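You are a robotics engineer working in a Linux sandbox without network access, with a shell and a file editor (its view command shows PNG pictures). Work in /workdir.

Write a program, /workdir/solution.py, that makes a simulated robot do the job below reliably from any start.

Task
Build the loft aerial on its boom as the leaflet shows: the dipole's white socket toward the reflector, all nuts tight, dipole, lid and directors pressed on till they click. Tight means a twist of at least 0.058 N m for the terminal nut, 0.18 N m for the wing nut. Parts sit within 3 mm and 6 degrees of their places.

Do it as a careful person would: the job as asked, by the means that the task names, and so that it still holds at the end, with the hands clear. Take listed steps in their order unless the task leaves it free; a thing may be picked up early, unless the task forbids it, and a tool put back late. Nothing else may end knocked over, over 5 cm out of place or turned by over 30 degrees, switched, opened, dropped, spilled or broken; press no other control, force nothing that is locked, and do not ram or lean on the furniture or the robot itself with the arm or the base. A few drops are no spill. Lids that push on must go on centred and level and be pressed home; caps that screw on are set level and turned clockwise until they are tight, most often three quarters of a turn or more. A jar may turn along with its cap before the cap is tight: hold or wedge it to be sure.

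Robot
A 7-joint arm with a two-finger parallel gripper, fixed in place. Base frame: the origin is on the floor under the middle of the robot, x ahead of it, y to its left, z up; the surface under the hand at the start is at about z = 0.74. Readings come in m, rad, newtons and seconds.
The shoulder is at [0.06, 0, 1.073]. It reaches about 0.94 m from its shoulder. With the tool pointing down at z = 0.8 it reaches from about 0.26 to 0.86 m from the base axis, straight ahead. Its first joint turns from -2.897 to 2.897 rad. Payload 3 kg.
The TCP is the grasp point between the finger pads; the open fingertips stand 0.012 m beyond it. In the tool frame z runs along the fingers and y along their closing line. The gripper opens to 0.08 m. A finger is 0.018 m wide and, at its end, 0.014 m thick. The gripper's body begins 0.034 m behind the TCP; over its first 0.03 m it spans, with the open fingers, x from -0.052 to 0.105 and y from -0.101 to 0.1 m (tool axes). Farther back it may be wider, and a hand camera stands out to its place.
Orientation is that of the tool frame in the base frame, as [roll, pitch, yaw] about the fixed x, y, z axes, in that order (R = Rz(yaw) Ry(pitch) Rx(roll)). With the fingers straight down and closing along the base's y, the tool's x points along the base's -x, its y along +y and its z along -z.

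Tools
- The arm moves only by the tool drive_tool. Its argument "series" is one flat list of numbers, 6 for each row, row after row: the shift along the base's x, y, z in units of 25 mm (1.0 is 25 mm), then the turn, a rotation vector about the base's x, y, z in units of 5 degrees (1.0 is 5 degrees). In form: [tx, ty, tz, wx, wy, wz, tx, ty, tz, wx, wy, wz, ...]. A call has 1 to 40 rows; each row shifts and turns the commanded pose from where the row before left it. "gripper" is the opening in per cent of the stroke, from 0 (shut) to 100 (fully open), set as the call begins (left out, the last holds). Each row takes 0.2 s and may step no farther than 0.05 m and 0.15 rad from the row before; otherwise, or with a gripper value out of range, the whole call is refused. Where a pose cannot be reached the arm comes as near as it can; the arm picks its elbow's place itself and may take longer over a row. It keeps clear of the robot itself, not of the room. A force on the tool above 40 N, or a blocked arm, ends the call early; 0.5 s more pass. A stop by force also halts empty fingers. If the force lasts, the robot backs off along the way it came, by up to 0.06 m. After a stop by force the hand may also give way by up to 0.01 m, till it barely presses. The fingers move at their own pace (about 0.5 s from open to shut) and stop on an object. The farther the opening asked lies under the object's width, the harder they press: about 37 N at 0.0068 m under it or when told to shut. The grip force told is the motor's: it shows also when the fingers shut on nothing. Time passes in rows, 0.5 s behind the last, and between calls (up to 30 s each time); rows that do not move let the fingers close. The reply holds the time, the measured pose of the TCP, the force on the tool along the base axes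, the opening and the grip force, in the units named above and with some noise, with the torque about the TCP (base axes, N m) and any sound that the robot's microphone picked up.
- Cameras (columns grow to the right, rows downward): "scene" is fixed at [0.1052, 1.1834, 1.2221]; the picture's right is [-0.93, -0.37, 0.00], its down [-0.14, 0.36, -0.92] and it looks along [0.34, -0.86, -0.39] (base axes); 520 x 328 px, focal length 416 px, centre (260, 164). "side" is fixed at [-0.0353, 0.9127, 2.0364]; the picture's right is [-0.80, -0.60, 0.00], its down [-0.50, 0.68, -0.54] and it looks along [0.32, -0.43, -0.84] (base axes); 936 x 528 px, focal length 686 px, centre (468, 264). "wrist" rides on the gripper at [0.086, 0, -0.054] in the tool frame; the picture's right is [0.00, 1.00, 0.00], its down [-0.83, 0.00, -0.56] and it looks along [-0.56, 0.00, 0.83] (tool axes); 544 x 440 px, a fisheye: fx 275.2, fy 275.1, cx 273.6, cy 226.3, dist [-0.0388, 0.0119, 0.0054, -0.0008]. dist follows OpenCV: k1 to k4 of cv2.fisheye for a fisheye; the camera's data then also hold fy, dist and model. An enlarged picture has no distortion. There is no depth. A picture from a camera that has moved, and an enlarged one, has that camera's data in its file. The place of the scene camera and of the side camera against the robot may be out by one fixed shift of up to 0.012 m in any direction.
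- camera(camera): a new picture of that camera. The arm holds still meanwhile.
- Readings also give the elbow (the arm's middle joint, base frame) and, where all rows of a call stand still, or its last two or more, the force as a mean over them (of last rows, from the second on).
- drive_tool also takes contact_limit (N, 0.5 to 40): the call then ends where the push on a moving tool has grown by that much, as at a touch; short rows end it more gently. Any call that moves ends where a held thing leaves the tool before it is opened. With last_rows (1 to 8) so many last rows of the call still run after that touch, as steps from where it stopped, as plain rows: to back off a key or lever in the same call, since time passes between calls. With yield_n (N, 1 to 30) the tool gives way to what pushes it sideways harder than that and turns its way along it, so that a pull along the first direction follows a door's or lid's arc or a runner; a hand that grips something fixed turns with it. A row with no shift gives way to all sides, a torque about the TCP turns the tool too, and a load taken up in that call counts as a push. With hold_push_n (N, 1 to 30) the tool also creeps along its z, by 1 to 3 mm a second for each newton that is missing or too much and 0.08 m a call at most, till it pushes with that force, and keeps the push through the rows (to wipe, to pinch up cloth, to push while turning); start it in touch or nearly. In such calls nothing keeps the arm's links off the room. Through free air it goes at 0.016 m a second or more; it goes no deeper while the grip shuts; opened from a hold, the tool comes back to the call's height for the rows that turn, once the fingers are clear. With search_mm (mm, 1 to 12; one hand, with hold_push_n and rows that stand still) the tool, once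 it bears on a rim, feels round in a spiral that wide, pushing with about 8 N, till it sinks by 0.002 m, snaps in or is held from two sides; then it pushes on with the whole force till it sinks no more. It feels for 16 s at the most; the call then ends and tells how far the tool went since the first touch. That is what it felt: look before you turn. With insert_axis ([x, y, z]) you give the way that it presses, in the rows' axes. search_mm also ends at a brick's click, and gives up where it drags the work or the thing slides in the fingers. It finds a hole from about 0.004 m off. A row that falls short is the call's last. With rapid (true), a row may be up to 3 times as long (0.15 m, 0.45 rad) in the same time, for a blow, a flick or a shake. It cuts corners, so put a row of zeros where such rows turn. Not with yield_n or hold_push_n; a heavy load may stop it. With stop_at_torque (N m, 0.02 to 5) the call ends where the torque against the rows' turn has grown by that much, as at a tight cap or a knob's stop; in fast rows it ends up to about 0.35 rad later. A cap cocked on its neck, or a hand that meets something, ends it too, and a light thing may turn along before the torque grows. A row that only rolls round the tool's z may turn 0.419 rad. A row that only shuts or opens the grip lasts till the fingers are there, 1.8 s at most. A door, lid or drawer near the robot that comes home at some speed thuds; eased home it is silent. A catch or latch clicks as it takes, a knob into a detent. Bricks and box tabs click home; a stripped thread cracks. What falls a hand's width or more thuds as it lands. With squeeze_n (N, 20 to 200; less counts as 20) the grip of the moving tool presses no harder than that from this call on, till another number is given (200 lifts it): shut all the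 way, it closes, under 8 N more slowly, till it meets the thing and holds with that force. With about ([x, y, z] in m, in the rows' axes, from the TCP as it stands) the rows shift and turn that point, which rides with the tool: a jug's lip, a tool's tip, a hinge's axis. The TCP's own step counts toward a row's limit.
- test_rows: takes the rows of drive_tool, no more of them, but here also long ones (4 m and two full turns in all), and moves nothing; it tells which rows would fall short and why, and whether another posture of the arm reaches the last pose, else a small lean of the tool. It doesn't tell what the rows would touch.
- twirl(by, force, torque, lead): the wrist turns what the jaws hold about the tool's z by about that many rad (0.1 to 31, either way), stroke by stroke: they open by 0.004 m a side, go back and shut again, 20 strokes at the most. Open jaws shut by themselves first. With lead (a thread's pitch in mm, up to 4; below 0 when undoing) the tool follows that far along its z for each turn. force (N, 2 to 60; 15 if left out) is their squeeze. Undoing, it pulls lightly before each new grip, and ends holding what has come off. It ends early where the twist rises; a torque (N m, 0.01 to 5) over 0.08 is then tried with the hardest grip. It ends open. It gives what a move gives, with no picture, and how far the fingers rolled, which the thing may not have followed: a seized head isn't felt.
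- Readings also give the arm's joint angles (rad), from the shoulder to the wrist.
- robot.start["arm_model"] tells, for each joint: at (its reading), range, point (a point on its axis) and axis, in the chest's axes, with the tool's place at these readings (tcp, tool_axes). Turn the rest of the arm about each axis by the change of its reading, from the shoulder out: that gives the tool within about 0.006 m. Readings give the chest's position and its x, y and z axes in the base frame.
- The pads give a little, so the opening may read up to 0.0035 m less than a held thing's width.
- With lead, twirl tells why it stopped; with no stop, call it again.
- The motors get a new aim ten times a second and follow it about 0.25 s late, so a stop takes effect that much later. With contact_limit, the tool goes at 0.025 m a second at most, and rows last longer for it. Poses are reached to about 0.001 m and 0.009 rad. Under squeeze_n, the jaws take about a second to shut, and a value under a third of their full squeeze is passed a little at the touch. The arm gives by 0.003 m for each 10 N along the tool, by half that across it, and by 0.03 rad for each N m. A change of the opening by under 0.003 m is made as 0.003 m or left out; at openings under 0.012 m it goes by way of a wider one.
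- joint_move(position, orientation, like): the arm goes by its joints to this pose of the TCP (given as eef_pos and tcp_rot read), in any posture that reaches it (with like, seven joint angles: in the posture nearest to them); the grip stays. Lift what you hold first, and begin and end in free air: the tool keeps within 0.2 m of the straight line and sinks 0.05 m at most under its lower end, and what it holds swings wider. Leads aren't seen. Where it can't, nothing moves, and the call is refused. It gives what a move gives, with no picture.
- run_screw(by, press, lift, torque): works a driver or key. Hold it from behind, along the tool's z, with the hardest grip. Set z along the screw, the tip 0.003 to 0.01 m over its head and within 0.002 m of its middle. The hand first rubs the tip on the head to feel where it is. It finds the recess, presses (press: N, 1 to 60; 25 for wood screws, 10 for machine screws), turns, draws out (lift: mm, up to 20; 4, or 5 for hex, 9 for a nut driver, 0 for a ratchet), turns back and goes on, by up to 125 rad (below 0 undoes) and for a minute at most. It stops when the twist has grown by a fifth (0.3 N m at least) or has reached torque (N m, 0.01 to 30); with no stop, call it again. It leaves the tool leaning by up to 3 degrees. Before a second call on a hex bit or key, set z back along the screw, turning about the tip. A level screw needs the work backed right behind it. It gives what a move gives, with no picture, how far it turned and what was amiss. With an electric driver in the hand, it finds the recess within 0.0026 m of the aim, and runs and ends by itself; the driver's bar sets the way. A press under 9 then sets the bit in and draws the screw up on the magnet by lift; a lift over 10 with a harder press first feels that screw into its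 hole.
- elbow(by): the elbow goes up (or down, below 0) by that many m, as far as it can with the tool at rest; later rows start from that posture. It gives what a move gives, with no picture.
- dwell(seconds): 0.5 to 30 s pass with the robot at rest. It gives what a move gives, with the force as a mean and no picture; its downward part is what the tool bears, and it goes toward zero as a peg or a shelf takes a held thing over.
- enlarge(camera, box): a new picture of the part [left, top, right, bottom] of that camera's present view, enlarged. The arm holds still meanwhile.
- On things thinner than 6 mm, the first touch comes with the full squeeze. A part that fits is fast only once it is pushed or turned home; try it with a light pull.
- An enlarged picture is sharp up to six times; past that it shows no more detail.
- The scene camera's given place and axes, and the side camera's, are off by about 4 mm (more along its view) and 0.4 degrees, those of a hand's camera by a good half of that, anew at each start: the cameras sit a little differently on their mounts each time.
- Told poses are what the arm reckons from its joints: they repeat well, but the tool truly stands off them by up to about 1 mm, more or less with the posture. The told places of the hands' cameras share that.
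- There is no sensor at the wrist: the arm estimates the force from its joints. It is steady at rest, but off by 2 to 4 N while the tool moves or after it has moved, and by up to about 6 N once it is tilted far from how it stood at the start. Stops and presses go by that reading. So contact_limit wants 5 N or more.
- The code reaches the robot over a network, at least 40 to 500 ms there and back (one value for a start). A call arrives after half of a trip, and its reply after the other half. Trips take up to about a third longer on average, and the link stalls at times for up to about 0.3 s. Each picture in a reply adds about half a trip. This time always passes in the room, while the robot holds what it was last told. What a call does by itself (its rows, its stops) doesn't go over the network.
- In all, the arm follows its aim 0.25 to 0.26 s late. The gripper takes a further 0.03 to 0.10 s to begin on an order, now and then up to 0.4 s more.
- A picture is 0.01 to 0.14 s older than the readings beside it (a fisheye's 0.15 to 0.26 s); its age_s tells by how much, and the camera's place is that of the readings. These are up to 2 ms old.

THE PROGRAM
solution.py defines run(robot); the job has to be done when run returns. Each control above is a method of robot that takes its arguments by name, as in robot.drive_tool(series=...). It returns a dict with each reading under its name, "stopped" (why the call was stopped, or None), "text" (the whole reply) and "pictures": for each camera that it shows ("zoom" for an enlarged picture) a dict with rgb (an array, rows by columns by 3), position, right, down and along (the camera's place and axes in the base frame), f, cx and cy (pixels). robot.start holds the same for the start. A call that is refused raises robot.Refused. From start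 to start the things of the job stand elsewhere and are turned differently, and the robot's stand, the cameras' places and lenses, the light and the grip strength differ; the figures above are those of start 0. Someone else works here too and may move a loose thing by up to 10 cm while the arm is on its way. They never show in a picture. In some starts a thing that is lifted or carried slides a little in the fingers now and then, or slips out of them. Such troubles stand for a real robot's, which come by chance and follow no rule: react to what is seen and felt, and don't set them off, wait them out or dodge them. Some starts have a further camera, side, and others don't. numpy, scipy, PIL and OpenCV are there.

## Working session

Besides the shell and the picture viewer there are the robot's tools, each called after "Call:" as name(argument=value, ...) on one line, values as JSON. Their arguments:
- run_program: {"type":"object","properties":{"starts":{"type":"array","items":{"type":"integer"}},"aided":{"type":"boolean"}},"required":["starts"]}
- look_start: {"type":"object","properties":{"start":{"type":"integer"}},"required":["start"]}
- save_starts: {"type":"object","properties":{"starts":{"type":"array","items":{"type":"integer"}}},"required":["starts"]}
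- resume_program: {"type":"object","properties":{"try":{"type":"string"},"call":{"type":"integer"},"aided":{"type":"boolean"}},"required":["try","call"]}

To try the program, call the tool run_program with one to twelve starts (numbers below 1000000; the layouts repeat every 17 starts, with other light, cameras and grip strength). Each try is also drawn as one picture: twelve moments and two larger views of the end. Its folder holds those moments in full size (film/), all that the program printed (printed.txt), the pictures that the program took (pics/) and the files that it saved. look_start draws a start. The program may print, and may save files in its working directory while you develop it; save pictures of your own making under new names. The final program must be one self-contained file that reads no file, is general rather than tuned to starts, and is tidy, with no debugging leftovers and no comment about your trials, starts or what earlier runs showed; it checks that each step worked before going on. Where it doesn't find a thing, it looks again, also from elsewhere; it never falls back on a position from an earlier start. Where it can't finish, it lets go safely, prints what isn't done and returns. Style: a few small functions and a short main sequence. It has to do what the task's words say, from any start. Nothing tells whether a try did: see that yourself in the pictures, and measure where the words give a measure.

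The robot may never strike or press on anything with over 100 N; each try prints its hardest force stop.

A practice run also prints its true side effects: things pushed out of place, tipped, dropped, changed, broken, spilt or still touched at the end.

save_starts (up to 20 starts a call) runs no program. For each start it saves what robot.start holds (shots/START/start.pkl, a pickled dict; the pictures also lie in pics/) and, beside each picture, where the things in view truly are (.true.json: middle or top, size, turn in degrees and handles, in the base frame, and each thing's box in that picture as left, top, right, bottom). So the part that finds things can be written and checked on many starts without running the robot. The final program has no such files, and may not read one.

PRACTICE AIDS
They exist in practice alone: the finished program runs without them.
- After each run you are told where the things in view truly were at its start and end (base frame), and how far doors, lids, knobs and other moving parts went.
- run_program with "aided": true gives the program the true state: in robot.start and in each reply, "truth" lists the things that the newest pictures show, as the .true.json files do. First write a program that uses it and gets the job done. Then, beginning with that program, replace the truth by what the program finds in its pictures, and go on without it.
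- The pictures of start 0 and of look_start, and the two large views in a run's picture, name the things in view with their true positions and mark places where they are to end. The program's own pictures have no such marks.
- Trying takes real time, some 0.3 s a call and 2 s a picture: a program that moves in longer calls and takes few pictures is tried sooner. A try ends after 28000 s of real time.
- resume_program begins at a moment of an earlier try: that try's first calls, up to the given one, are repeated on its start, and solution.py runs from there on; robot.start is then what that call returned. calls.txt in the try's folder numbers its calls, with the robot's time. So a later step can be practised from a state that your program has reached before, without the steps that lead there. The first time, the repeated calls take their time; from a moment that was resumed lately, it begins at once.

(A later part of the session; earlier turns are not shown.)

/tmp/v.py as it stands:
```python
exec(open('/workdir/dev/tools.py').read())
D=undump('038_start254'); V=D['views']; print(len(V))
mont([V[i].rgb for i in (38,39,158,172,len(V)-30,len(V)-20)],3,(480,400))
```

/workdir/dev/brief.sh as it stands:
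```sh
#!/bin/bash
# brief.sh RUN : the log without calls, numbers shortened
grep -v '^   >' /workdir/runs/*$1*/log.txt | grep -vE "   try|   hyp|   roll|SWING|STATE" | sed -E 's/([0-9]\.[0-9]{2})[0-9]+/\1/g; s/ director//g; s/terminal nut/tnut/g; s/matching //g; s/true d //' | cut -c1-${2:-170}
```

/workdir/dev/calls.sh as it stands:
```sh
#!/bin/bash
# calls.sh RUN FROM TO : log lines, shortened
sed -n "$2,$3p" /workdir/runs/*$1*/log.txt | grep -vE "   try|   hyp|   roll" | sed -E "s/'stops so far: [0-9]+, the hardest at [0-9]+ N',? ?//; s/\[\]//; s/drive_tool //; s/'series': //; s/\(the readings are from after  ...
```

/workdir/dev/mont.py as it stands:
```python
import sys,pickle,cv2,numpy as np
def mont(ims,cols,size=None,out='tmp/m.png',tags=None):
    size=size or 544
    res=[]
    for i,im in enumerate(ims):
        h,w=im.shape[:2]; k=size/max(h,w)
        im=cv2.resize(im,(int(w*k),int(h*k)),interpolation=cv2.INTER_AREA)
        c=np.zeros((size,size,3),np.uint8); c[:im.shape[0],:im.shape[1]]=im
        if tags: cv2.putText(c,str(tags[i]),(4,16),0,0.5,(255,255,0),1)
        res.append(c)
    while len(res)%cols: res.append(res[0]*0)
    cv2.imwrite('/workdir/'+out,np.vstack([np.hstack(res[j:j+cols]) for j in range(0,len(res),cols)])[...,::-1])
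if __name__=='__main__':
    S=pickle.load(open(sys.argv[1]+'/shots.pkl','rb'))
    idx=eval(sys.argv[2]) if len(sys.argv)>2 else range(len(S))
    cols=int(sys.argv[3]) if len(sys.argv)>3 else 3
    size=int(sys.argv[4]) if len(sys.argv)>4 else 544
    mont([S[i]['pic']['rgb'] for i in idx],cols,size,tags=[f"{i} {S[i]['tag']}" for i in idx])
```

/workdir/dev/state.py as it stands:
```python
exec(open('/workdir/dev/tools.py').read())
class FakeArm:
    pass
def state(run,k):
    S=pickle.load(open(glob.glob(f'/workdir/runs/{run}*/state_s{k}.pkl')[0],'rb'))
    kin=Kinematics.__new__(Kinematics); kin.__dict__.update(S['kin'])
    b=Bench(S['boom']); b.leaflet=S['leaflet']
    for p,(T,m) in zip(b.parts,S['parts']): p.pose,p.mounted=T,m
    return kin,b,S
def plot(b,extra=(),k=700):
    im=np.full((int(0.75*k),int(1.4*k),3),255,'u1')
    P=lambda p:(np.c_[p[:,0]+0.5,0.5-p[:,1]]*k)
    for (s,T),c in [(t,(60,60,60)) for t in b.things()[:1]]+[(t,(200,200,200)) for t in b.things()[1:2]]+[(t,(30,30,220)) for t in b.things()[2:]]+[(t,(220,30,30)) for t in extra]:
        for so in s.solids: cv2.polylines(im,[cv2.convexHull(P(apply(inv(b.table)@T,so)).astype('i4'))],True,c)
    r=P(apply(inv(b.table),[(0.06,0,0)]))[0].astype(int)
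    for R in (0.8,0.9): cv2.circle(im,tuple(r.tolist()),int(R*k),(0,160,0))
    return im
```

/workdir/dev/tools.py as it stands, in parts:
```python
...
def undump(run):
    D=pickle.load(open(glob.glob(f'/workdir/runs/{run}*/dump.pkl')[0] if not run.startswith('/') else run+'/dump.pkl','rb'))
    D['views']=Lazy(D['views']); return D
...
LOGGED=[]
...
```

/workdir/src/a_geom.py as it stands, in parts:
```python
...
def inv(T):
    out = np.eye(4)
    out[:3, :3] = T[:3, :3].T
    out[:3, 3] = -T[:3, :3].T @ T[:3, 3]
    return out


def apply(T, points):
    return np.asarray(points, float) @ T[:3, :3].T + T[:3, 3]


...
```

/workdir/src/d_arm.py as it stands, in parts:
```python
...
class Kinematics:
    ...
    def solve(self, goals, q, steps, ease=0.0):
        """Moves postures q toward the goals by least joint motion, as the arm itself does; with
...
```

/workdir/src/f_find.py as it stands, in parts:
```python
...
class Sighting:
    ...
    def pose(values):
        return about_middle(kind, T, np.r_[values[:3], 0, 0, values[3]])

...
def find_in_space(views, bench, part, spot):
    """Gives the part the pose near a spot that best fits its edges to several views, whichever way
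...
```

View /workdir/tmp/m.png

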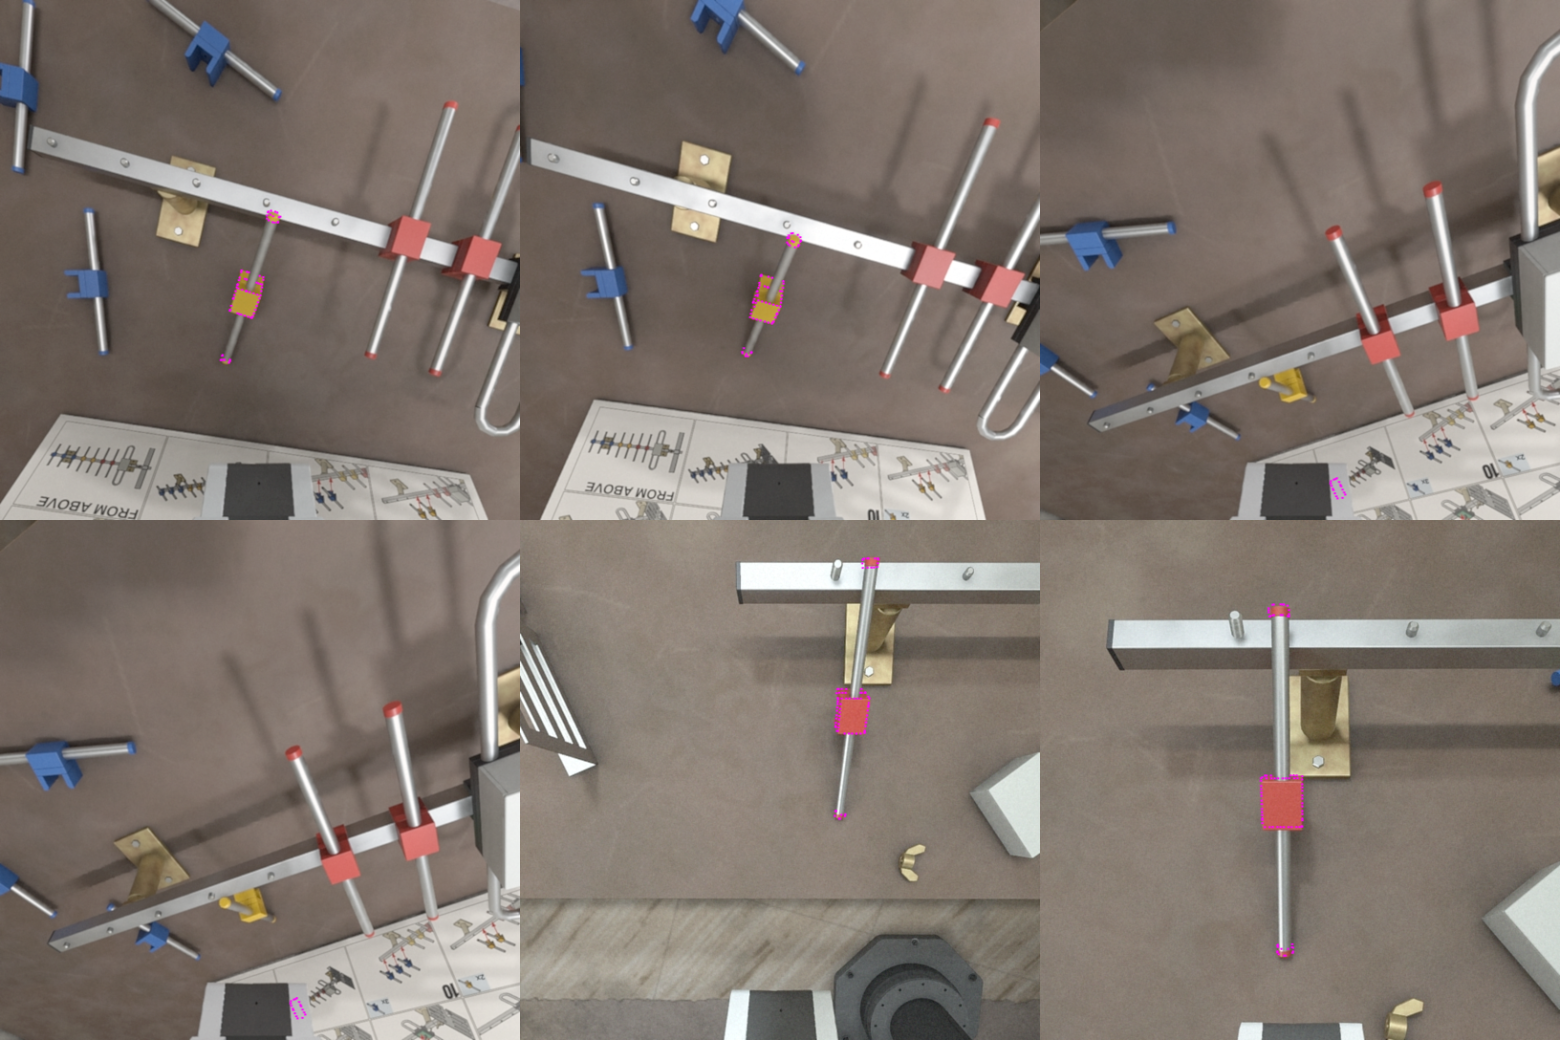

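```bash
cd /workdir && sed -i 's/(480,400)/400/' /tmp/v.py && sed -i 's/len(V)-30,len(V)-20/1236,1241/' /tmp/v.py && python3 /tmp/v.py
```

```text
1250
```

View /workdir/tmp/m.png

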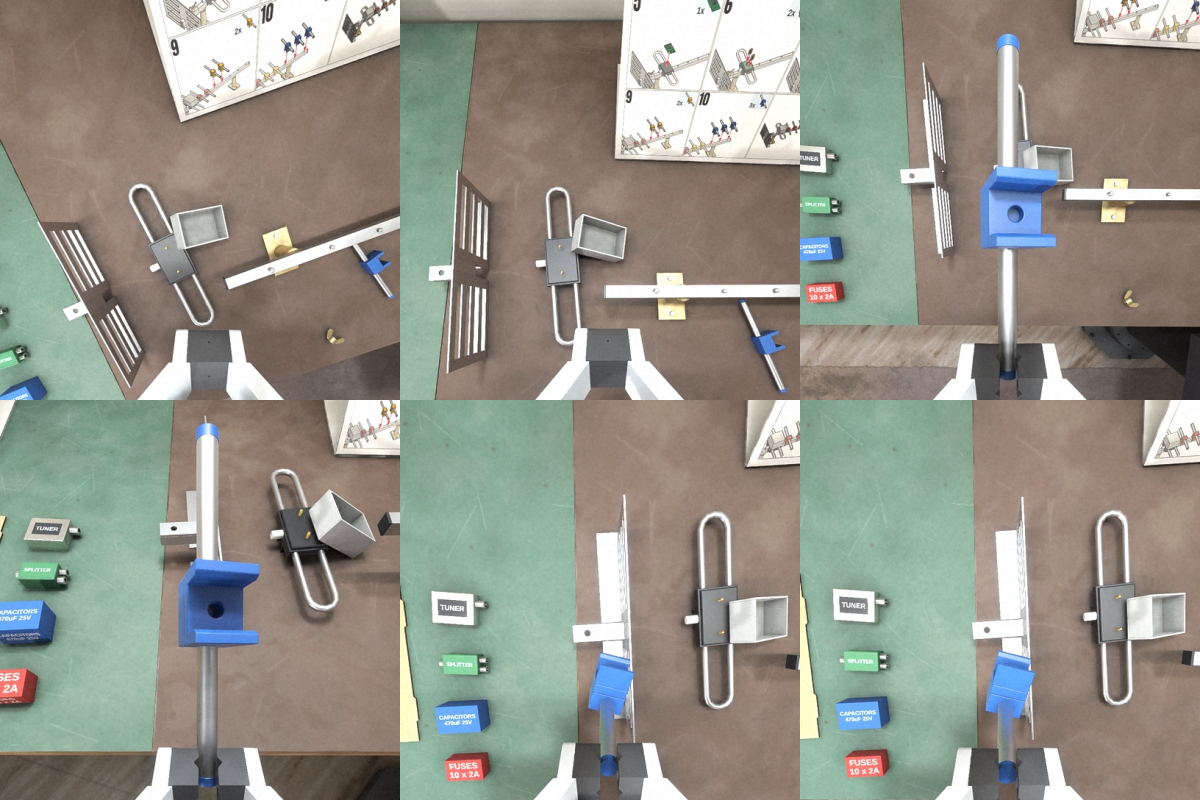

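```bash
cd /workdir && dev/brief.sh 038_start255 150 | grep -vE "^survey|^seat |^down|^gripped|   space|^standoff|where" | awk '/INJECTED drop of dipole/{f=1} f' | grep -E "dipole|STEP|TROUBLE|reflector" | head -50
```

```text
TROUBLE INJECTED drop of dipole
found dipole 0.84 0.78 0.52 [[8.5, 2.4, -36.0] tilt 154 yaw 76.0 vs 66.5]
locate 23 dipole as dipole False q 0.60 sight 0.84 edges 0.0 moved 29.91 up 0.0 [[16.7, 26.8, -20.7] tilt 154 yaw 76.0 vs 80.0]
ROUND 27 dipole LEANS [[1.1, 0.2, 0.2] tilt 154 yaw 76.0 vs -107.2]
PREP dipole hold 4 twist 0.0 margin 0.00 lean 0.0 25.0 to [0.61, 0.11] tilt [156.0, 175.0]
locate 29 dipole as dipole True q 0.73 sight 0.99 edges 0.87 moved 3.82 up -0.95 [[1.3, 0.3, 1.0] tilt 162 yaw 13.0 vs -167.0]
TROUBLE INJECTED drop of lid
TROUBLE INJECTED drop of red
TROUBLE INJECTED drop of yellow
locate 54 reflector as reflector True q 0.92 sight 0.99 edges 0.89 moved 0.29 up 1.0 [[0.5, 0.3, 0.4] tilt 0 yaw -107.0 vs -107.0]
PREP reflector hold 1 twist 0.0 margin 0.00 lean 16.0 16.0 to [-0.10, 0.09] tilt [0.0, 0.0]
TROUBLE INJECTED drop of reflector
ROUND 69 reflector  False
ROUND 73 reflector  False
ROUND 77 reflector  False
ROUND 121 reflector  False
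ROUND 125 reflector  False
ROUND 129 reflector  False
TROUBLE the reflector was not found
ROUND 173 reflector  False
ROUND 177 reflector LEANS [[0.9, -1.4, 2.4] tilt 80 yaw -3.0 vs 62.9]
PREP reflector hold rough twist 5.0 margin 0.00 lean 0.0 25.0 to [-0.14, 0.11] tilt [82.0, 86.0]
locate 179 reflector as reflector True q 0.41 sight 0.99 edges 0.77 moved 6.34 up 0.0 [[0.1, 0.2, 0.3] tilt 90 yaw 176.0 vs 176.0]
PREP reflector hold 1 twist 0.0 margin 0.00 lean 0.0 0.0 to [-0.10, 0.11] tilt [90.0, 90.0]
locate 181 reflector as reflector True q 0.75 sight 0.99 edges 0.83 moved 2.59 up 0.0 [[0.4, 0.6, 0.3] tilt 90 yaw -4.0 vs -3.7]
PREP reflector hold 1 twist 0.0 margin 0.00 lean 30.0 -56.0 to [0.05, -0.10] tilt [90.0, 0.0]
locate 183 reflector as reflector True q 0.87 sight 0.98 edges 0.80 moved 1.59 up 1.0 [[0.6, 0.8, 0.4] tilt 0 yaw 176.0 vs 176.1]
MOUNT reflector hold 0 margin 0.00 q7 -2.18
in hand 185 reflector 0.93 [-0.76, 0.00, -1.14] [-0.12, 0.10, -0.04] [[0.8, -0.5, 1.4] tilt 0 yaw -90.0 vs -89.8] 
seated 186 reflector 0.92 [-0.43, 0.16, 1.41] [-0.31, -0.26, 0.21] [[0.9, 0.3, 0.4] tilt 0 yaw -90.0 vs -90.0]
==== STEP 2 dipole t 1987.9
locate 187 dipole as dipole True q 0.74 sight 0.99 edges 0.88 moved 1.11 up -0.95 [[1.2, 0.1, 1.0] tilt 162 yaw 13.0 vs -167.0]
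PREP dipole hold 0 twist 0.0 margin 0.00 lean 0.0 -35.5 to [-0.18, 0.07] tilt [163.0, 158.0]
locate 189 dipole as dipole True q 0.91 sight 0.99 edges 0.91 moved 1.43 up -0.92 [[-0.3, 0.3, 1.5] tilt 159 yaw 153.0 vs -26.0]
PREP dipole hold 2 twist 0.0 margin 0.00 lean 0.0 60.0 to [0.61, 0.13] tilt [158.0, 90.0]
locate 191 dipole as dipole True q 0.72 sight 0.99 edges 0.78 moved 51.20 up -0.95 [[1.3, -0.4, 1.0] tilt 162 yaw -6.0 vs 173.9]
PREP dipole hold 0 twist 0.0 margin 0.00 lean 0.0 -35.5 to [-0.18, 0.07] tilt [163.0, 158.0]
locate 193 dipole as dipole True q 0.92 sight 0.99 edges 0.92 moved 1.86 up -0.92 [[0.5, -0.4, 1.5] tilt 159 yaw 154.0 vs -25.1]
PREP dipole hold 2 twist 0.0 margin 0.00 lean 0.0 60.0 to [0.61, 0.13] tilt [158.0, 90.0]
locate 195 dipole as dipole True q 0.73 sight 0.98 edges 0.71 moved 53.80 up -0.95 [[1.5, -0.7, 1.0] tilt 162 yaw -5.0 vs 174.5]
ROUND 199 dipole  [[1.8, -0.3, -0.1] tilt 162 yaw -5.0 vs 174.5]
PREP dipole hold 0 twist 0.0 margin 0.00 lean -0.0 -35.5 to [-0.18, 0.07] tilt [163.0, 158.0]
locate 201 dipole as dipole True q 0.93 sight 0.99 edges 0.91 moved 1.86 up -0.92 [[0.7, 0.3, 1.5] tilt 159 yaw 154.0 vs -24.7]
PREP dipole hold 2 twist 0.0 margin 0.00 lean -0.0 60.0 to [0.61, 0.13] tilt [158.0, 90.0]
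locate 203 dipole as dipole True q 0.73 sight 0.99 edges 0.80 moved 51.09 up -0.95 [[1.3, -0.6, 1.0] tilt 162 yaw -5.0 vs 175.1]
PREP dipole hold 0 twist 0.0 margin 0.00 lean 0.0 -35.5 to [-0.18, 0.07] tilt [163.0, 158.0]
locate 205 dipole as dipole True q 0.95 sight 0.99 edges 0.93 moved 0.46 up -0.92 [[0.2, 0.2, 1.5] tilt 159 yaw 155.0 vs -23.9]
PREP dipole hold 2 twist 0.0 margin 0.00 lean 0.0 60.0 to [0.61, 0.13] tilt [158.0, 90.0]
locate 207 dipole as dipole True q 0.72 sight 0.98 edges 0.76 moved 53.64 up -0.95 [[0.6, -0.2, 1.0] tilt 162 yaw -4.0 vs 175.3]
PREP dipole hold 0 twist 0.0 margin 0.00 lean 0.0 -35.5 to [-0.18, 0.07] tilt [163.0, 158.0]
```

```bash
cd /workdir && dev/brief.sh 038_start256 150 | grep -vE "^survey|^seat |^down|^gripped|   space|^standoff|where" | sed -n '16,90p'
```

```text
==== STEP 0 reflector t 69.4
locate 15 dipole as dipole True q 0.88 sight 0.99 edges 0.77 moved 0.54 up 1.0 [[0.0, 0.1, 0.5] tilt 0 yaw 126.0 vs 126.4]
PREP dipole hold 0 twist 0.0 margin 0.00 lean -18.0 -18.0 to [0.23, 0.13] tilt [0.0, 0.0]
TROUBLE INJECTED drop of dipole
FORGET lid 0.42 [[-7.0, 4.1, 0.5] tilt 0 yaw -178.0 vs 3.2]
found lid 0.79 0.99 0.66 [[10.8, 0.0, 0.5] tilt 0 yaw -178.0 vs 1.4]
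FORGET lid 0.44 [[10.8, 0.0, 0.5] tilt 0 yaw -178.0 vs 1.4]
found lid 0.69 0.99 0.54 [[13.8, 0.9, 0.5] tilt 0 yaw -178.0 vs 1.5]
FORGET lid 0.32 [[13.8, 0.9, 0.5] tilt 0 yaw -178.0 vs 1.5]
found lid 0.74 0.99 0.57 [[12.0, -0.0, 0.5] tilt 0 yaw -178.0 vs 1.6]
FORGET lid 0.41 [[12.0, -0.0, 0.5] tilt 0 yaw -178.0 vs 1.6]
found lid 0.68 0.99 0.54 [[-4.2, -1.4, 0.5] tilt 0 yaw -178.0 vs 0.7]
FORGET lid 0.46 [[-4.2, -1.4, 0.5] tilt 0 yaw -178.0 vs 0.7]
found lid 0.76 0.99 0.66 [[3.7, 8.7, 0.5] tilt 0 yaw -178.0 vs -1.6]
ROUND 30 dipole  False
ROUND 34 dipole  False
ROUND 38 dipole  False
FORGET lid 0.36 [[3.7, 8.7, 0.5] tilt 0 yaw -178.0 vs -1.6]
found lid 0.61 0.99 0.60 [[24.0, 2.6, 0.5] tilt 0 yaw -178.0 vs 15.3]
FORGET lid 0.39 [[24.0, 2.6, 0.5] tilt 0 yaw -178.0 vs 15.3]
FORGET tnut 0.41 [[0.7, -0.9, 0.6] tilt 90 yaw -96.0 vs -100.6]
found lid 0.75 0.99 0.55 [[-12.9, 2.4, 0.5] tilt 0 yaw -178.0 vs 161.8]
FORGET lid 0.28 [[-12.9, 2.4, 0.5] tilt 0 yaw -178.0 vs 161.8]
found tnut 0.83 0.61 0.88 [[1.0, 0.8, 0.6] tilt 90 yaw -96.0 vs -88.4]
found lid 0.79 0.87 0.56 [[6.7, -18.3, 0.5] tilt 0 yaw -178.0 vs -4.2]
FORGET lid 0.35 [[6.7, -18.3, 0.5] tilt 0 yaw -178.0 vs -4.2]
found lid 0.67 0.70 0.51 [[0.6, -2.6, 0.5] tilt 0 yaw -178.0 vs -7.4]
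FORGET lid 0.37 [[0.6, -2.6, 0.5] tilt 0 yaw -178.0 vs -7.4]
found dipole 0.68 0.88 0.56 [[-24.1, -4.2, -32.5] tilt 24 yaw 173.0 vs 160.4]
locate 65 dipole as dipole False q 0.44 sight 0.93 edges 0.60 moved 36.48 up 1.0 [[10.2, 8.1, -32.5] tilt 24 yaw 173.0 vs 177.9]
ROUND 69 dipole  [[-24.1, -4.2, -32.5] tilt 24 yaw 173.0 vs 160.4]
found dipole 0.59 0.93 0.66 [[3.8, 0.8, -32.5] tilt 24 yaw 173.0 vs 172.8]
locate 71 dipole as dipole False q 0.51 sight 0.92 edges 0.59 moved 18.03 up 1.0 [[-13.5, 5.9, -32.5] tilt 24 yaw 173.0 vs 169.2]
ROUND 75 dipole  [[3.8, 0.8, -32.5] tilt 24 yaw 173.0 vs 172.8]
found dipole 0.60 0.94 0.65 [[0.2, 1.3, -32.5] tilt 24 yaw 173.0 vs 171.1]
locate 77 dipole as dipole True q 0.62 sight 0.94 edges 0.69 moved 0.24 up 1.0 [[0.5, 1.4, -32.5] tilt 24 yaw 173.0 vs 171.8]
ROUND 81 dipole  [[0.2, 1.3, -32.5] tilt 24 yaw 173.0 vs 171.1]
PREP dipole hold 3 twist 0.0 margin 0.00 lean -18.0 -18.0 to [-0.11, -0.07] tilt [0.0, 0.0]
found dipole 0.59 0.93 0.68 [[-0.3, 1.5, -32.5] tilt 24 yaw 173.0 vs 170.7]
FORGET dipole 0.44 [[-0.3, 1.5, -32.5] tilt 24 yaw 173.0 vs 170.7]
found lid 0.79 0.99 0.53 [[0.1, 2.0, 0.5] tilt 0 yaw -178.0 vs 1.6]
FORGET lid 0.43 [[-1.7, 2.4, 0.5] tilt 0 yaw -178.0 vs -6.1]
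found lid 0.69 0.99 0.56 [[-4.6, -1.2, 0.5] tilt 0 yaw -178.0 vs 0.7]
FORGET lid 0.45 [[-4.6, -1.2, 0.5] tilt 0 yaw -178.0 vs 0.7]
found lid 0.78 0.99 0.69 [[2.9, 9.4, 0.5] tilt 0 yaw -178.0 vs -1.5]
FORGET lid 0.45 [[2.9, 9.4, 0.5] tilt 0 yaw -178.0 vs -1.5]
found dipole 0.63 0.82 0.61 [[7.0, -5.4, -32.5] tilt 24 yaw 173.0 vs 5.5]
FORGET dipole 0.16 [[7.0, -5.4, -32.5] tilt 24 yaw 173.0 vs 5.5]
found lid 0.60 0.99 0.54 [[23.8, 3.9, 0.5] tilt 0 yaw -178.0 vs 15.1]
FORGET lid 0.40 [[23.8, 3.9, 0.5] tilt 0 yaw -178.0 vs 15.1]
FORGET tnut 0.46 [[1.1, -0.5, 0.6] tilt 90 yaw -96.0 vs -91.3]
found dipole 0.64 0.90 0.51 [[-27.3, -3.9, -32.5] tilt 24 yaw 173.0 vs -12.9]
FORGET dipole 0.30 [[-27.3, -3.9, -32.5] tilt 24 yaw 173.0 vs -12.9]
found tnut 0.84 0.50 0.92 [[0.7, -1.0, 0.6] tilt 90 yaw -96.0 vs -97.6]
found lid 0.79 0.99 0.74 [[3.7, -25.0, 0.5] tilt 0 yaw -178.0 vs 171.6]
FORGET lid 0.39 [[3.7, -25.0, 0.5] tilt 0 yaw -178.0 vs 171.6]
found lid 0.68 0.71 0.56 [[-1.1, -0.6, 0.5] tilt 0 yaw -178.0 vs 2.3]
locate 123 board as board True q 0.95 sight 0.99 edges 1.0 moved 1.10 up 1.0 [[-0.7, -0.4, 0.3] tilt 0 yaw -43.0 vs 137.5]
PREP board hold 0 twist 0.0 margin 0.00 lean -18.0 -18.0 to [0.23, 0.12] tilt [0.0, 0.0]
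TROUBLE the fingers were stopped short of the board
found board 0.91 0.65 1.0 [[-3.1, 0.2, 0.3] tilt 0 yaw -43.0 vs 137.2]
FORGET tnut 0.5 [[-1.1, -0.6, 0.6] tilt 90 yaw -96.0 vs -98.2]
found tnut 0.72 0.99 0.86 [[0.3, -0.3, 0.6] tilt 90 yaw -96.0 vs 52.2]
FORGET lid 0.5 [[0.7, -0.8, 0.5] tilt 0 yaw -178.0 vs -1.1]
found lid 0.66 0.92 0.58 [[2.2, -0.5, 0.5] tilt 0 yaw -178.0 vs 2.8]
locate 131 board as board True q 0.92 sight 0.90 edges 0.99 moved 1.23 up 1.0 [[0.0, 0.4, 0.3] tilt 0 yaw -43.0 vs 137.3]
PREP board hold 0 twist 0.0 margin 0.00 lean -18.0 -18.0 to [0.23, 0.12] tilt [0.0, 0.0]
TROUBLE the fingers were stopped short of the board
found board 0.7 0.99 0.98 [[6.2, -4.4, 0.3] tilt 0 yaw -43.0 vs 137.6]
FORGET board 0.32 [[6.2, -4.4, 0.3] tilt 0 yaw -43.0 vs 137.6]
found board 0.89 0.99 1.0 [[0.0, -1.3, 0.3] tilt 0 yaw -43.0 vs 137.6]
FORGET lid 0.5 [[0.5, -0.7, 0.5] tilt 0 yaw -178.0 vs 1.8]
found lid 0.76 0.99 0.51 [[-3.9, 9.2, 0.5] tilt 0 yaw -178.0 vs 12.2]
locate 139 board as board True q 0.94 sight 0.90 edges 1.0 moved 1.20 up 1.0 [[0.3, 0.1, 0.3] tilt 0 yaw -43.0 vs 137.5]
PREP board hold rough twist 23.76 margin 0.00 lean -40.0 -40.0 to [0.71, -0.09] tilt [0.0, 0.0]
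```

```bash
cd /workdir && grep -h -o "out of reach[^]]*" runs/03[5-8]_*/log.txt | grep -v "^out of reach)" | sed -E 's/out of reach, approached as far as the arm can: //' | sed -E 's/\(1 is at the shoulder\)//' | cut -c1-120 | awk '{print}' | grep -v "joint 5, 6" ; grep -c "out of reach," runs/03[5-8]_*/log.txt | grep -v ":0"; for r in 037_start246 037_start248; do n=$(grep -n "a move fell short" runs/$r/log.txt | head -1 | cut -d: -f1); dev/calls.sh $r $((n-8)) $((n+6)) 220; echo; done
```

```text
row 3 (row 3: the arm would meet the robot's body; short by 0.022 m and 0.0 rad)"
row 1 (row 1: the arm is stretched; short by 0.007 m and 0.0 rad)'
row 1 (row 1: the arm is stretched; short by 0.008 m and 0.0 rad)'
row 32 (row 32: the arm would meet the robot's body; short by 0.019 m and 0.087 rad)"
row 1 (row 1: the arm would meet the robot's body; short by 0.007 m and 0.0 rad)"
row 35 (row 35: the arm would meet the robot's body; short by 0.009 m and 0.035 rad)"
row 1 (row 1: the arm would meet the robot's body; short by 0.017 m and 0.0 rad)"
row 1 (row 1: the arm is stretched; short by 0.015 m and 0.0 rad)'
row 2 (row 2: the arm is stretched; short by 0.01 m and 0.0 rad)', 'stops so far: 1, the hardest at 40 N'
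runs/036_start239/log.txt:1
runs/037_start246/log.txt:2
runs/037_start248/log.txt:4
runs/037_start251/log.txt:1
runs/038_start254/log.txt:14
runs/038_start256/log.txt:1
   > 1368.3 {1} p [0.6502, 0.2416, 0.9219] F [0.0, -0.4, -0.4] Tz -0.09 w 0.0206 0.0  
locate 71 red director as red director True q 0.7135 sight 0.9977 edges 0.932 moved 1.4183 up 0.0  [true d [-0.3, -0.4, 0.5] tilt 90 yaw 40.0 vs 36.7]
PREP red director hold 2 twist 0 margin 0.007 lean 34.0 -52.0 to [0.615, 0.145] tilt [90.0, 0.0]
   > 1370.8 {4, gripper: 45.25} p [0.6502, 0.2416, 0.9219] F [0.3, -0.4, -0.3] Tz -0.08 w 0.0365 0.1  
   > 1379.4 {40} p [0.6428, 0.3335, 0.8365] F [-1.7, 2.7, 3.7] Tz 0.07 w 0.0365 0.1  
   > 1383.6 {18} p [0.6531, 0.292, 0.8025] F [-1.4, 4.2, 3.0] Tz 0.22 w 0.0365 0.1  
   > 1384.7 {1} p [0.6664, 0.2997, 0.8023] F [-1.3, 2.5, 2.8] Tz 0.05 w 0.0365 0.1  [out of reach, approached as far as the arm can: row 1 (row 1: the arm is stretched; short by 0.007 m and 0.0 rad)]
TROUBLE a move fell short (out of reach)
   > 1386.9 {2, cl: 15} p [0.6664, 0.2989, 0.8423] F [-2.0, 2.9, 3.1] Tz 0.05 w 0.0365 0.1  
   > 1392.9 {26} p [0.6711, 0.3424, 0.9966] F [-1.3, 0.9, 1.3] Tz 0.03 w 0.0365 0.0  
   > 1393.7 {1} p [0.6703, 0.3451, 0.996] F [-0.2, 0.7, 2.2] Tz -0.01 w 0.0365 0.0  
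found red director 0.7605 0.9977 0.9365 [true d [-0.3, 0.9, 0.5] tilt 90 yaw 40.0 vs 34.7]

locate 53 wing nut as wing nut True q 0.9041 sight 0.9994 edges 0.972 moved 0.7549 up 0.0  [true d [1.9, -1.0, 0.3] tilt 90 yaw 78.0 vs 77.8]
   > 605.5 {6} p [0.318, 0.2845, 0.8975] F [0.1, 0.9, 0.4] Tz 0.11 w 0.0595 0.1  
   > 606.3 {1} p [0.3179, 0.2846, 0.8975] F [0.0, 0.9, 0.4] Tz 0.11 w 0.0595 0.1  
locate 54 blue director as blue director True q 0.7266 sight 0.9984 edges 0.9353 moved 1.3127 up 0.0  [true d [0.9, -0.8, 0.3] tilt 90 yaw 102.0 vs 101.9]
PREP blue director hold 2 twist 0 margin 0.0025 lean 34.0 -52.0 to [0.475, -0.115] tilt [90.0, 0.0]
   > 608.7 {4, gripper: 38.5} p [0.3179, 0.2846, 0.8975] F [0.0, 0.9, 0.4] Tz 0.12 w 0.0306 0.1  
   > 616.7 {33} p [0.2846, 0.2473, 0.9463] F [0.2, -0.1, -1.3] Tz 0.04 w 0.0306 0.0  ["out of reach, approached as far as the arm can: row 32 (row 32: the arm would meet the robots body; short by 0.019 m and 0.087 rad)"]
TROUBLE a move fell short (out of reach)
   > 617.8 {2, cl: 15} p [0.2843, 0.2462, 0.9591] F [0.7, 1.5, -1.7] Tz -0.12 w 0.0306 0.1  ["out of reach, approached as far as the arm can: row 1 (row 1: the arm would meet the robots body; short by 0.007 m and 0.0 rad
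   > 623.9 {23} p [0.3258, 0.2723, 0.9909] F [1.4, 0.1, -0.2] Tz 0.22 w 0.0306 0.1  
   > 625.4 joint_move {} p [0.3261, 0.2717, 0.9911] F [-0.3, 0.8, 0.6] Tz 0.25 w 0.0306 0.1  
   > 626.8 joint_move {} p [0.3264, 0.2717, 0.9909] F [-0.4, -0.3, 0.8] Tz 0.18 w 0.0306 0.1  
   > 628.2 joint_move {} p [0.3263, 0.2712, 0.991] F [-0.4, -0.1, 0.2] Tz 0.12 w 0.0306 0.1  
   > 629.0 {1} p [0.3267, 0.2717, 0.9923] F [-0.1, -1.0, -0.2] Tz 0.06 w 0.0306 0.0  
```

```bash
cd /workdir && for n in $(grep -n "TROUBLE a move fell short" runs/038_start256/log.txt | cut -d: -f1); do dev/calls.sh 038_start256 $((n-6)) $((n+1)) 200; echo; done; grep "space dipole" runs/038_start256/log.txt | head -36 | awk '$3>0.5' | cut -c1-130
```

```text
   space lid 0.45 -49 -4.9 13.8 [true d [4.6, -4.9, 19.2] tilt 0 yaw 173.0 vs -140.6]
ROUND 179 lid  [true d [-0.2, -6.5, 0.5] tilt 0 yaw 173.0 vs 31.2]
PREP lid hold 1 twist 0.0 margin 0.007 lean 16.0 16.0 to [0.22, 0.1254] tilt [90.0, 90.0]
   > 1237.4 {4, gripper: 100.0} p [0.2826, 0.6169, 1.0447] F [-0.1, 0.5, 1.0] Tz 0.11 w 0.0795 0.0  
   > 1240.3 {11} p [0.296, 0.6298, 0.8714] F [-0.4, -0.1, 2.0] Tz 0.12 w 0.0795 0.2  
   > 1241.6 {2} p [0.2966, 0.6292, 0.807] F [0.4, 0.0, 1.1] Tz 0.06 w 0.0795 0.0 stopped in row 2: the force on the tool passed its limit at 40 N  
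TROUBLE a move fell short (stopped in row 2: the force on the tool passed its limit at 40 N (the readings are from after the stop))
   > 1243.8 {2, cl: 15} p [0.2966, 0.6286, 0.8467] F [-1.0, -1.5, -0.2] Tz -0.08 w 0.0795 0.0  

   space lid 0.58 -7 8.0 20.0 [true d [6.1, 4.4, 17.8] tilt 0 yaw 173.0 vs -146.1]
ROUND 217 lid  [true d [15.2, 18.9, 0.5] tilt 0 yaw 173.0 vs 45.8]
PREP lid hold 3 twist 0.0 margin 0.007 lean 32.0 32.0 to [0.695, -0.075] tilt [0.0, 0.0]
   > 1484.6 {4, gripper: 75.0} p [0.2985, 0.6401, 1.0457] F [-0.2, -0.3, 0.7] Tz 0.05 w 0.0595 0.1  
   > 1487.1 {9} p [0.2784, 0.6329, 0.8709] F [-2.1, -1.8, 0.2] Tz 0.18 w 0.0595 0.1  
   > 1488.5 {2} p [0.285, 0.6476, 0.8078] F [-0.3, -0.5, 2.0] Tz 0.11 w 0.0595 0.4  [out of reach, approached as far as the arm can: row 2 (row 2: the arm is stretched; short by 0.01 m and 0.0 rad), ]
TROUBLE a move fell short (out of reach)
   > 1490.8 {2, cl: 15} p [0.2842, 0.6476, 0.8471] F [-1.5, -0.3, -1.1] Tz 0.14 w 0.0595 0.0  

locate 241 matching board as matching board True q 0.5017 sight 0.9996 edges 0.8592 moved 1.4094 up 1.0 [true d [0.7, 0.2, 0.3] tilt 0 yaw -143.0 vs 37.0]
PREP matching board hold rough twist 58.2709 margin 0.0025 lean -18.0 -18.0 to [0.235, 0.125] tilt [0.0, 0.0]
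   > 1831.6 {4, gripper: 81.57280922164608} p [0.3777, 0.5152, 0.8691] F [-0.7, 0.6, 1.0] Tz 0.0 w 0.0655 0.0  
   > 1834.5 {11} p [0.3321, 0.5238, 0.8708] F [-0.9, -0.8, 0.0] Tz 0.09 w 0.0655 0.0  
   > 1835.9 {2} p [0.3355, 0.5256, 0.808] F [-0.3, -1.5, 5.6] Tz 0.05 w 0.0655 0.3 stopped in row 2: the force on the tool passed its limit at 41 N  
TROUBLE a move fell short (stopped in row 2: the force on the tool passed its limit at 41 N (the readings are from after the stop))
   > 1838.2 {2, cl: 15} p [0.3339, 0.5251, 0.845] F [-0.9, 0.0, 0.1] Tz 0.01 w 0.0655 0.0  
```

```bash
cd /workdir && grep "space dipole" runs/038_start256/log.txt | sed -n '1,8p;25,32p' | cut -c1-130; cat > /tmp/v.py <<'E'
exec(open('/workdir/dev/tools.py').read())
D=undump('038_start256'); V=D['views']; print(len(V))
D2=undump('038_start255'); V2=D2['views']
mont([V[i].rgb for i in (66,67,68,69)]+[V2[i].rgb for i in (70,71,72,73)],4,380)
E
python3 /tmp/v.py
```

```text
   space dipole 0.0 0 60.8 20.0 [true d [-188.5, -271.3, 36.3] tilt 24 yaw 173.0 vs 173.9]
   space dipole 0.0 -5 46.7 20.0 [true d [-192.8, -264.6, 29.2] tilt 24 yaw 173.0 vs -179.4]
   space dipole 0.03 -36 12.3 20.0 [true d [-195.7, -245.9, 24.0] tilt 24 yaw 173.0 vs 158.5]
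   space dipole 0.06 -103 9.0 20.0 [true d [-191.1, -214.5, 32.4] tilt 24 yaw 173.0 vs -22.3]
   space dipole 0.09 -36 10.5 20.0 [true d [-190.6, -243.3, 36.1] tilt 24 yaw 173.0 vs -16.0]
   space dipole 0.03 -19 66.9 20.0 [true d [-174.9, -245.1, 49.9] tilt 24 yaw 173.0 vs 176.1]
   space dipole 0.03 -89 7.6 20.0 [true d [-199.2, -221.7, 24.5] tilt 24 yaw 173.0 vs 161.3]
   space dipole 0.09 -133 15.0 20.0 [true d [-188.8, -198.2, 43.9] tilt 24 yaw 173.0 vs -26.4]
   space dipole 0.25 -159 -6.6 20.0 [true d [-18.2, -15.6, 64.1] tilt 24 yaw 173.0 vs -122.4]
   space dipole 0.31 -107 -18.3 20.0 [true d [-15.1, -2.0, 52.3] tilt 24 yaw 173.0 vs 60.2]
   space dipole 0.32 -127 -14.4 20.0 [true d [-7.3, -14.2, 48.6] tilt 24 yaw 173.0 vs 94.3]
   space dipole 0.32 -117 -31.8 20.0 [true d [-6.9, -0.9, 36.6] tilt 24 yaw 173.0 vs 99.5]
   space dipole 0.32 -101 -27.9 18.8 [true d [-17.5, -12.1, 42.0] tilt 24 yaw 173.0 vs -174.8]
   space dipole 0.24 -140 -9.3 20.0 [true d [-21.9, -13.8, 61.5] tilt 24 yaw 173.0 vs 80.0]
   space dipole 0.43 -91 -6.0 -1.5 [true d [-13.2, -2.5, -2.8] tilt 24 yaw 173.0 vs 172.8]
   space dipole 0.35 -77 -60.9 20.0 [true d [-2.7, -1.2, 9.1] tilt 24 yaw 173.0 vs 76.7]
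465
```

View /workdir/tmp/m.png

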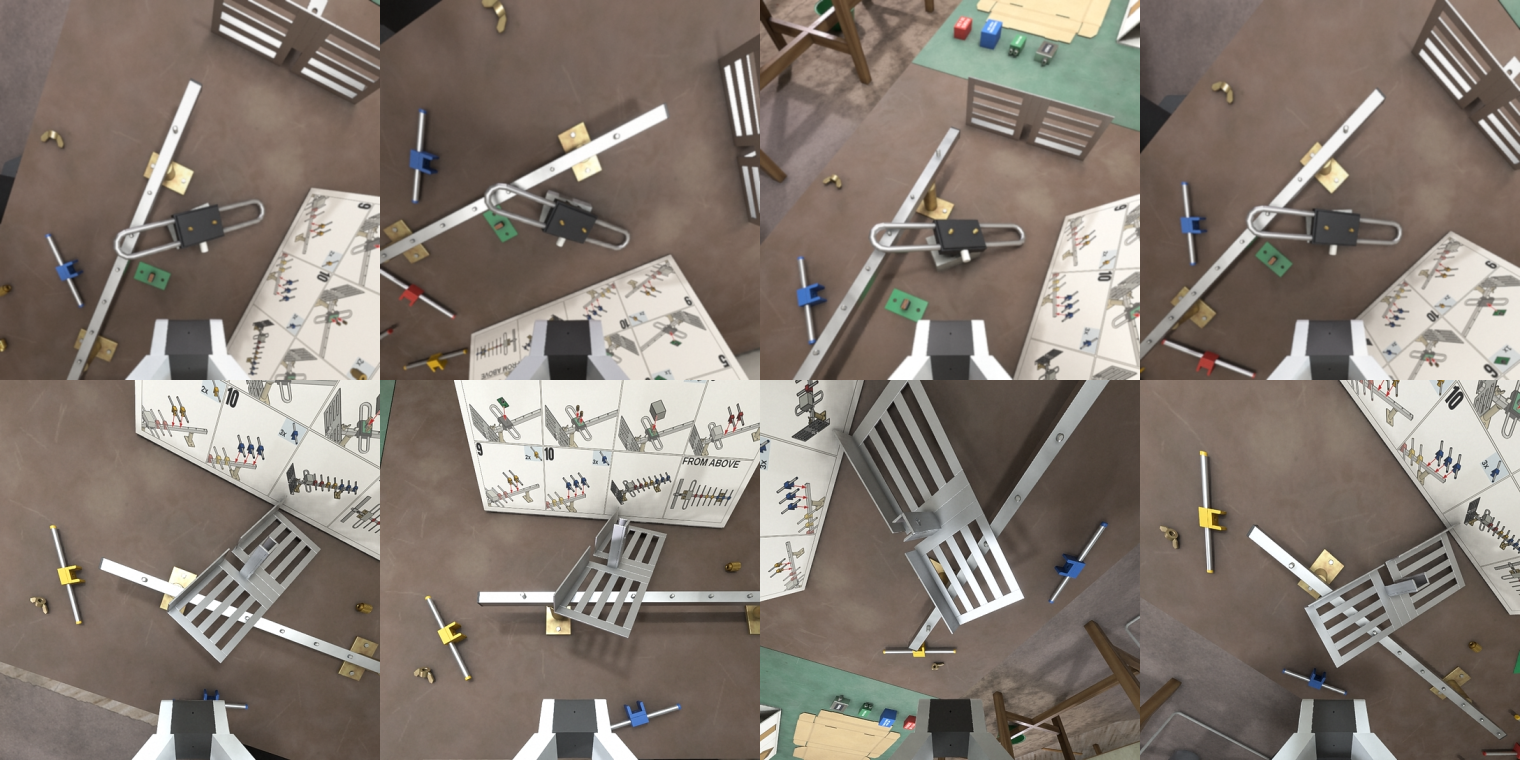

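```bash
cd /workdir && cat > dev/t_space.py <<'E'
exec(open('/workdir/dev/state.py').read())
if len(sys.argv)>2: exec(open(sys.argv[2]).read())
# run, part, last view, parts left out, spot (None: where the views look)
CASES=[('038_start253',2,24,()),('038_start253',0,67,(2,3,6,11,12,13)),('038_start253',0,76,(2,3,6,11,12,13)),
('038_start254',6,41,(3,4,5)),('038_start254',6,53,(3,4,5)),('038_start254',6,78,(3,4,5)),('038_start254',11,106,(3,4,5,6,12,13)),
('038_start255',2,27,()),('038_start255',0,69,range(1,14)),('038_start255',0,73,range(1,14)),('038_start255',0,121,range(1,14)),('038_start255',0,177,range(1,14)),
('038_start256',2,30,()),('038_start256',2,34,()),('038_start256',2,69,()),('038_start256',2,75,())]
ims=[]
for n in eval(sys.argv[1]):
    run,k,last,out=CASES[n]
    kin,b,S=state(run,0); V=undump(run)['views']; views=V[last-3:last+1]
    for i in list(out)+[k]: b.parts[i].pose=None
    A=np.zeros((3,3)); r=np.zeros(3)
    for v in views:
        d=v.camera[:3,:3]@np.r_[(np.array(v.rgb.shape[1::-1])/2-v.centre)/v.f,1]; d/=np.linalg.norm(d); P=np.eye(3)-np.outer(d,d); A+=P; r+=P@v.eye
    spot=np.linalg.solve(A,r); part=b.parts[k]; LOGGED.clear(); t=time.time()
    find_in_space(views,b,part,spot)
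    L=[l for l in LOGGED if l[0]=='   space']
    print(n,run[-3:],part.kind.name,'t %.0f'%(time.time()-t),[l[2] for l in L],None if part.pose is None else (apply(inv(b.table),part.middle).round(3),round(np.degrees(np.arccos(part.pose[2,2]))),part.leans),flush=True)
E
export OMP_NUM_THREADS=1; python3 dev/t_space.py "range(0,16,2)" > tmp/a.txt & python3 dev/t_space.py "range(1,16,2)" > tmp/b.txt; wait; sort -n tmp/a.txt tmp/b.txt
```

```text
0 253 dipole t 2 [0.89, 0.28, 0.66, 0.52, 0.35, 0.83, 0.42, 0.26] (array([0.052, 0.087, 0.049]), 23, True)
1 253 reflector t 3 [0.3, 0.7, 0.4, 0.3, 0.4, 0.35, 0.58, 0.33] (array([0.058, 0.09 , 0.05 ]), 118, True)
2 253 reflector t 3 [0.3, 0.4, 0.47, 0.32, 0.44, 0.28, 0.34, 0.35] None
3 254 lid t 1 [0.53, 0.49, 0.56, 0.41, 0.43, 0.39, 0.41, 0.32] None
4 254 lid t 1 [0.55, 0.53, 0.48, 0.44, 0.41, 0.36, 0.37, 0.46] None
5 254 lid t 1 [0.5, 0.47, 0.51, 0.43, 0.46, 0.51, 0.4, 0.41] None
6 254 blue director t 1 [0.69, 0.64, 0.9, 0.7, 0.68, 0.47, 0.62, 0.85] (array([0.344, 0.151, 0.009]), 90, False)
7 255 dipole t 2 [0.7, 0.85, 0.43, 0.6, 0.76, 0.34, 0.28, 0.3] (array([ 0.032, -0.078,  0.052]), 156, True)
8 255 reflector t 2 [0.31, 0.34, 0.3, 0.31, 0.24, 0.31, 0.35, 0.45] None
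9 255 reflector t 2 [0.33, 0.36, 0.29, 0.36, 0.32, 0.31, 0.33, 0.32] None
10 255 reflector t 2 [0.29, 0.3, 0.32, 0.29, 0.34, 0.25, 0.28, 0.76] None
11 255 reflector t 2 [0.35, 0.38, 0.34, 0.23, 0.25, 0.32, 0.82, 0.33] (array([0.131, 0.066, 0.086]), 81, True)
12 256 dipole t 2 [0.58, 0.27, 0.85, 0.37, 0.33, 0.29, 0.37, 0.36] (array([0.098, 0.08 , 0.051]), 24, True)
13 256 dipole t 2 [0.04, 0.01, 0.1, 0.03, 0.04, 0.03, 0.0, 0.03] None
14 256 dipole t 2 [0.62, 0.88, 0.31, 0.31, 0.32, 0.82, 0.54, 0.36] (array([0.098, 0.08 , 0.051]), 24, True)
15 256 dipole t 2 [0.64, 0.9, 0.64, 0.59, 0.32, 0.5, 0.33, 0.82] (array([0.098, 0.08 , 0.051]), 24, True)
```

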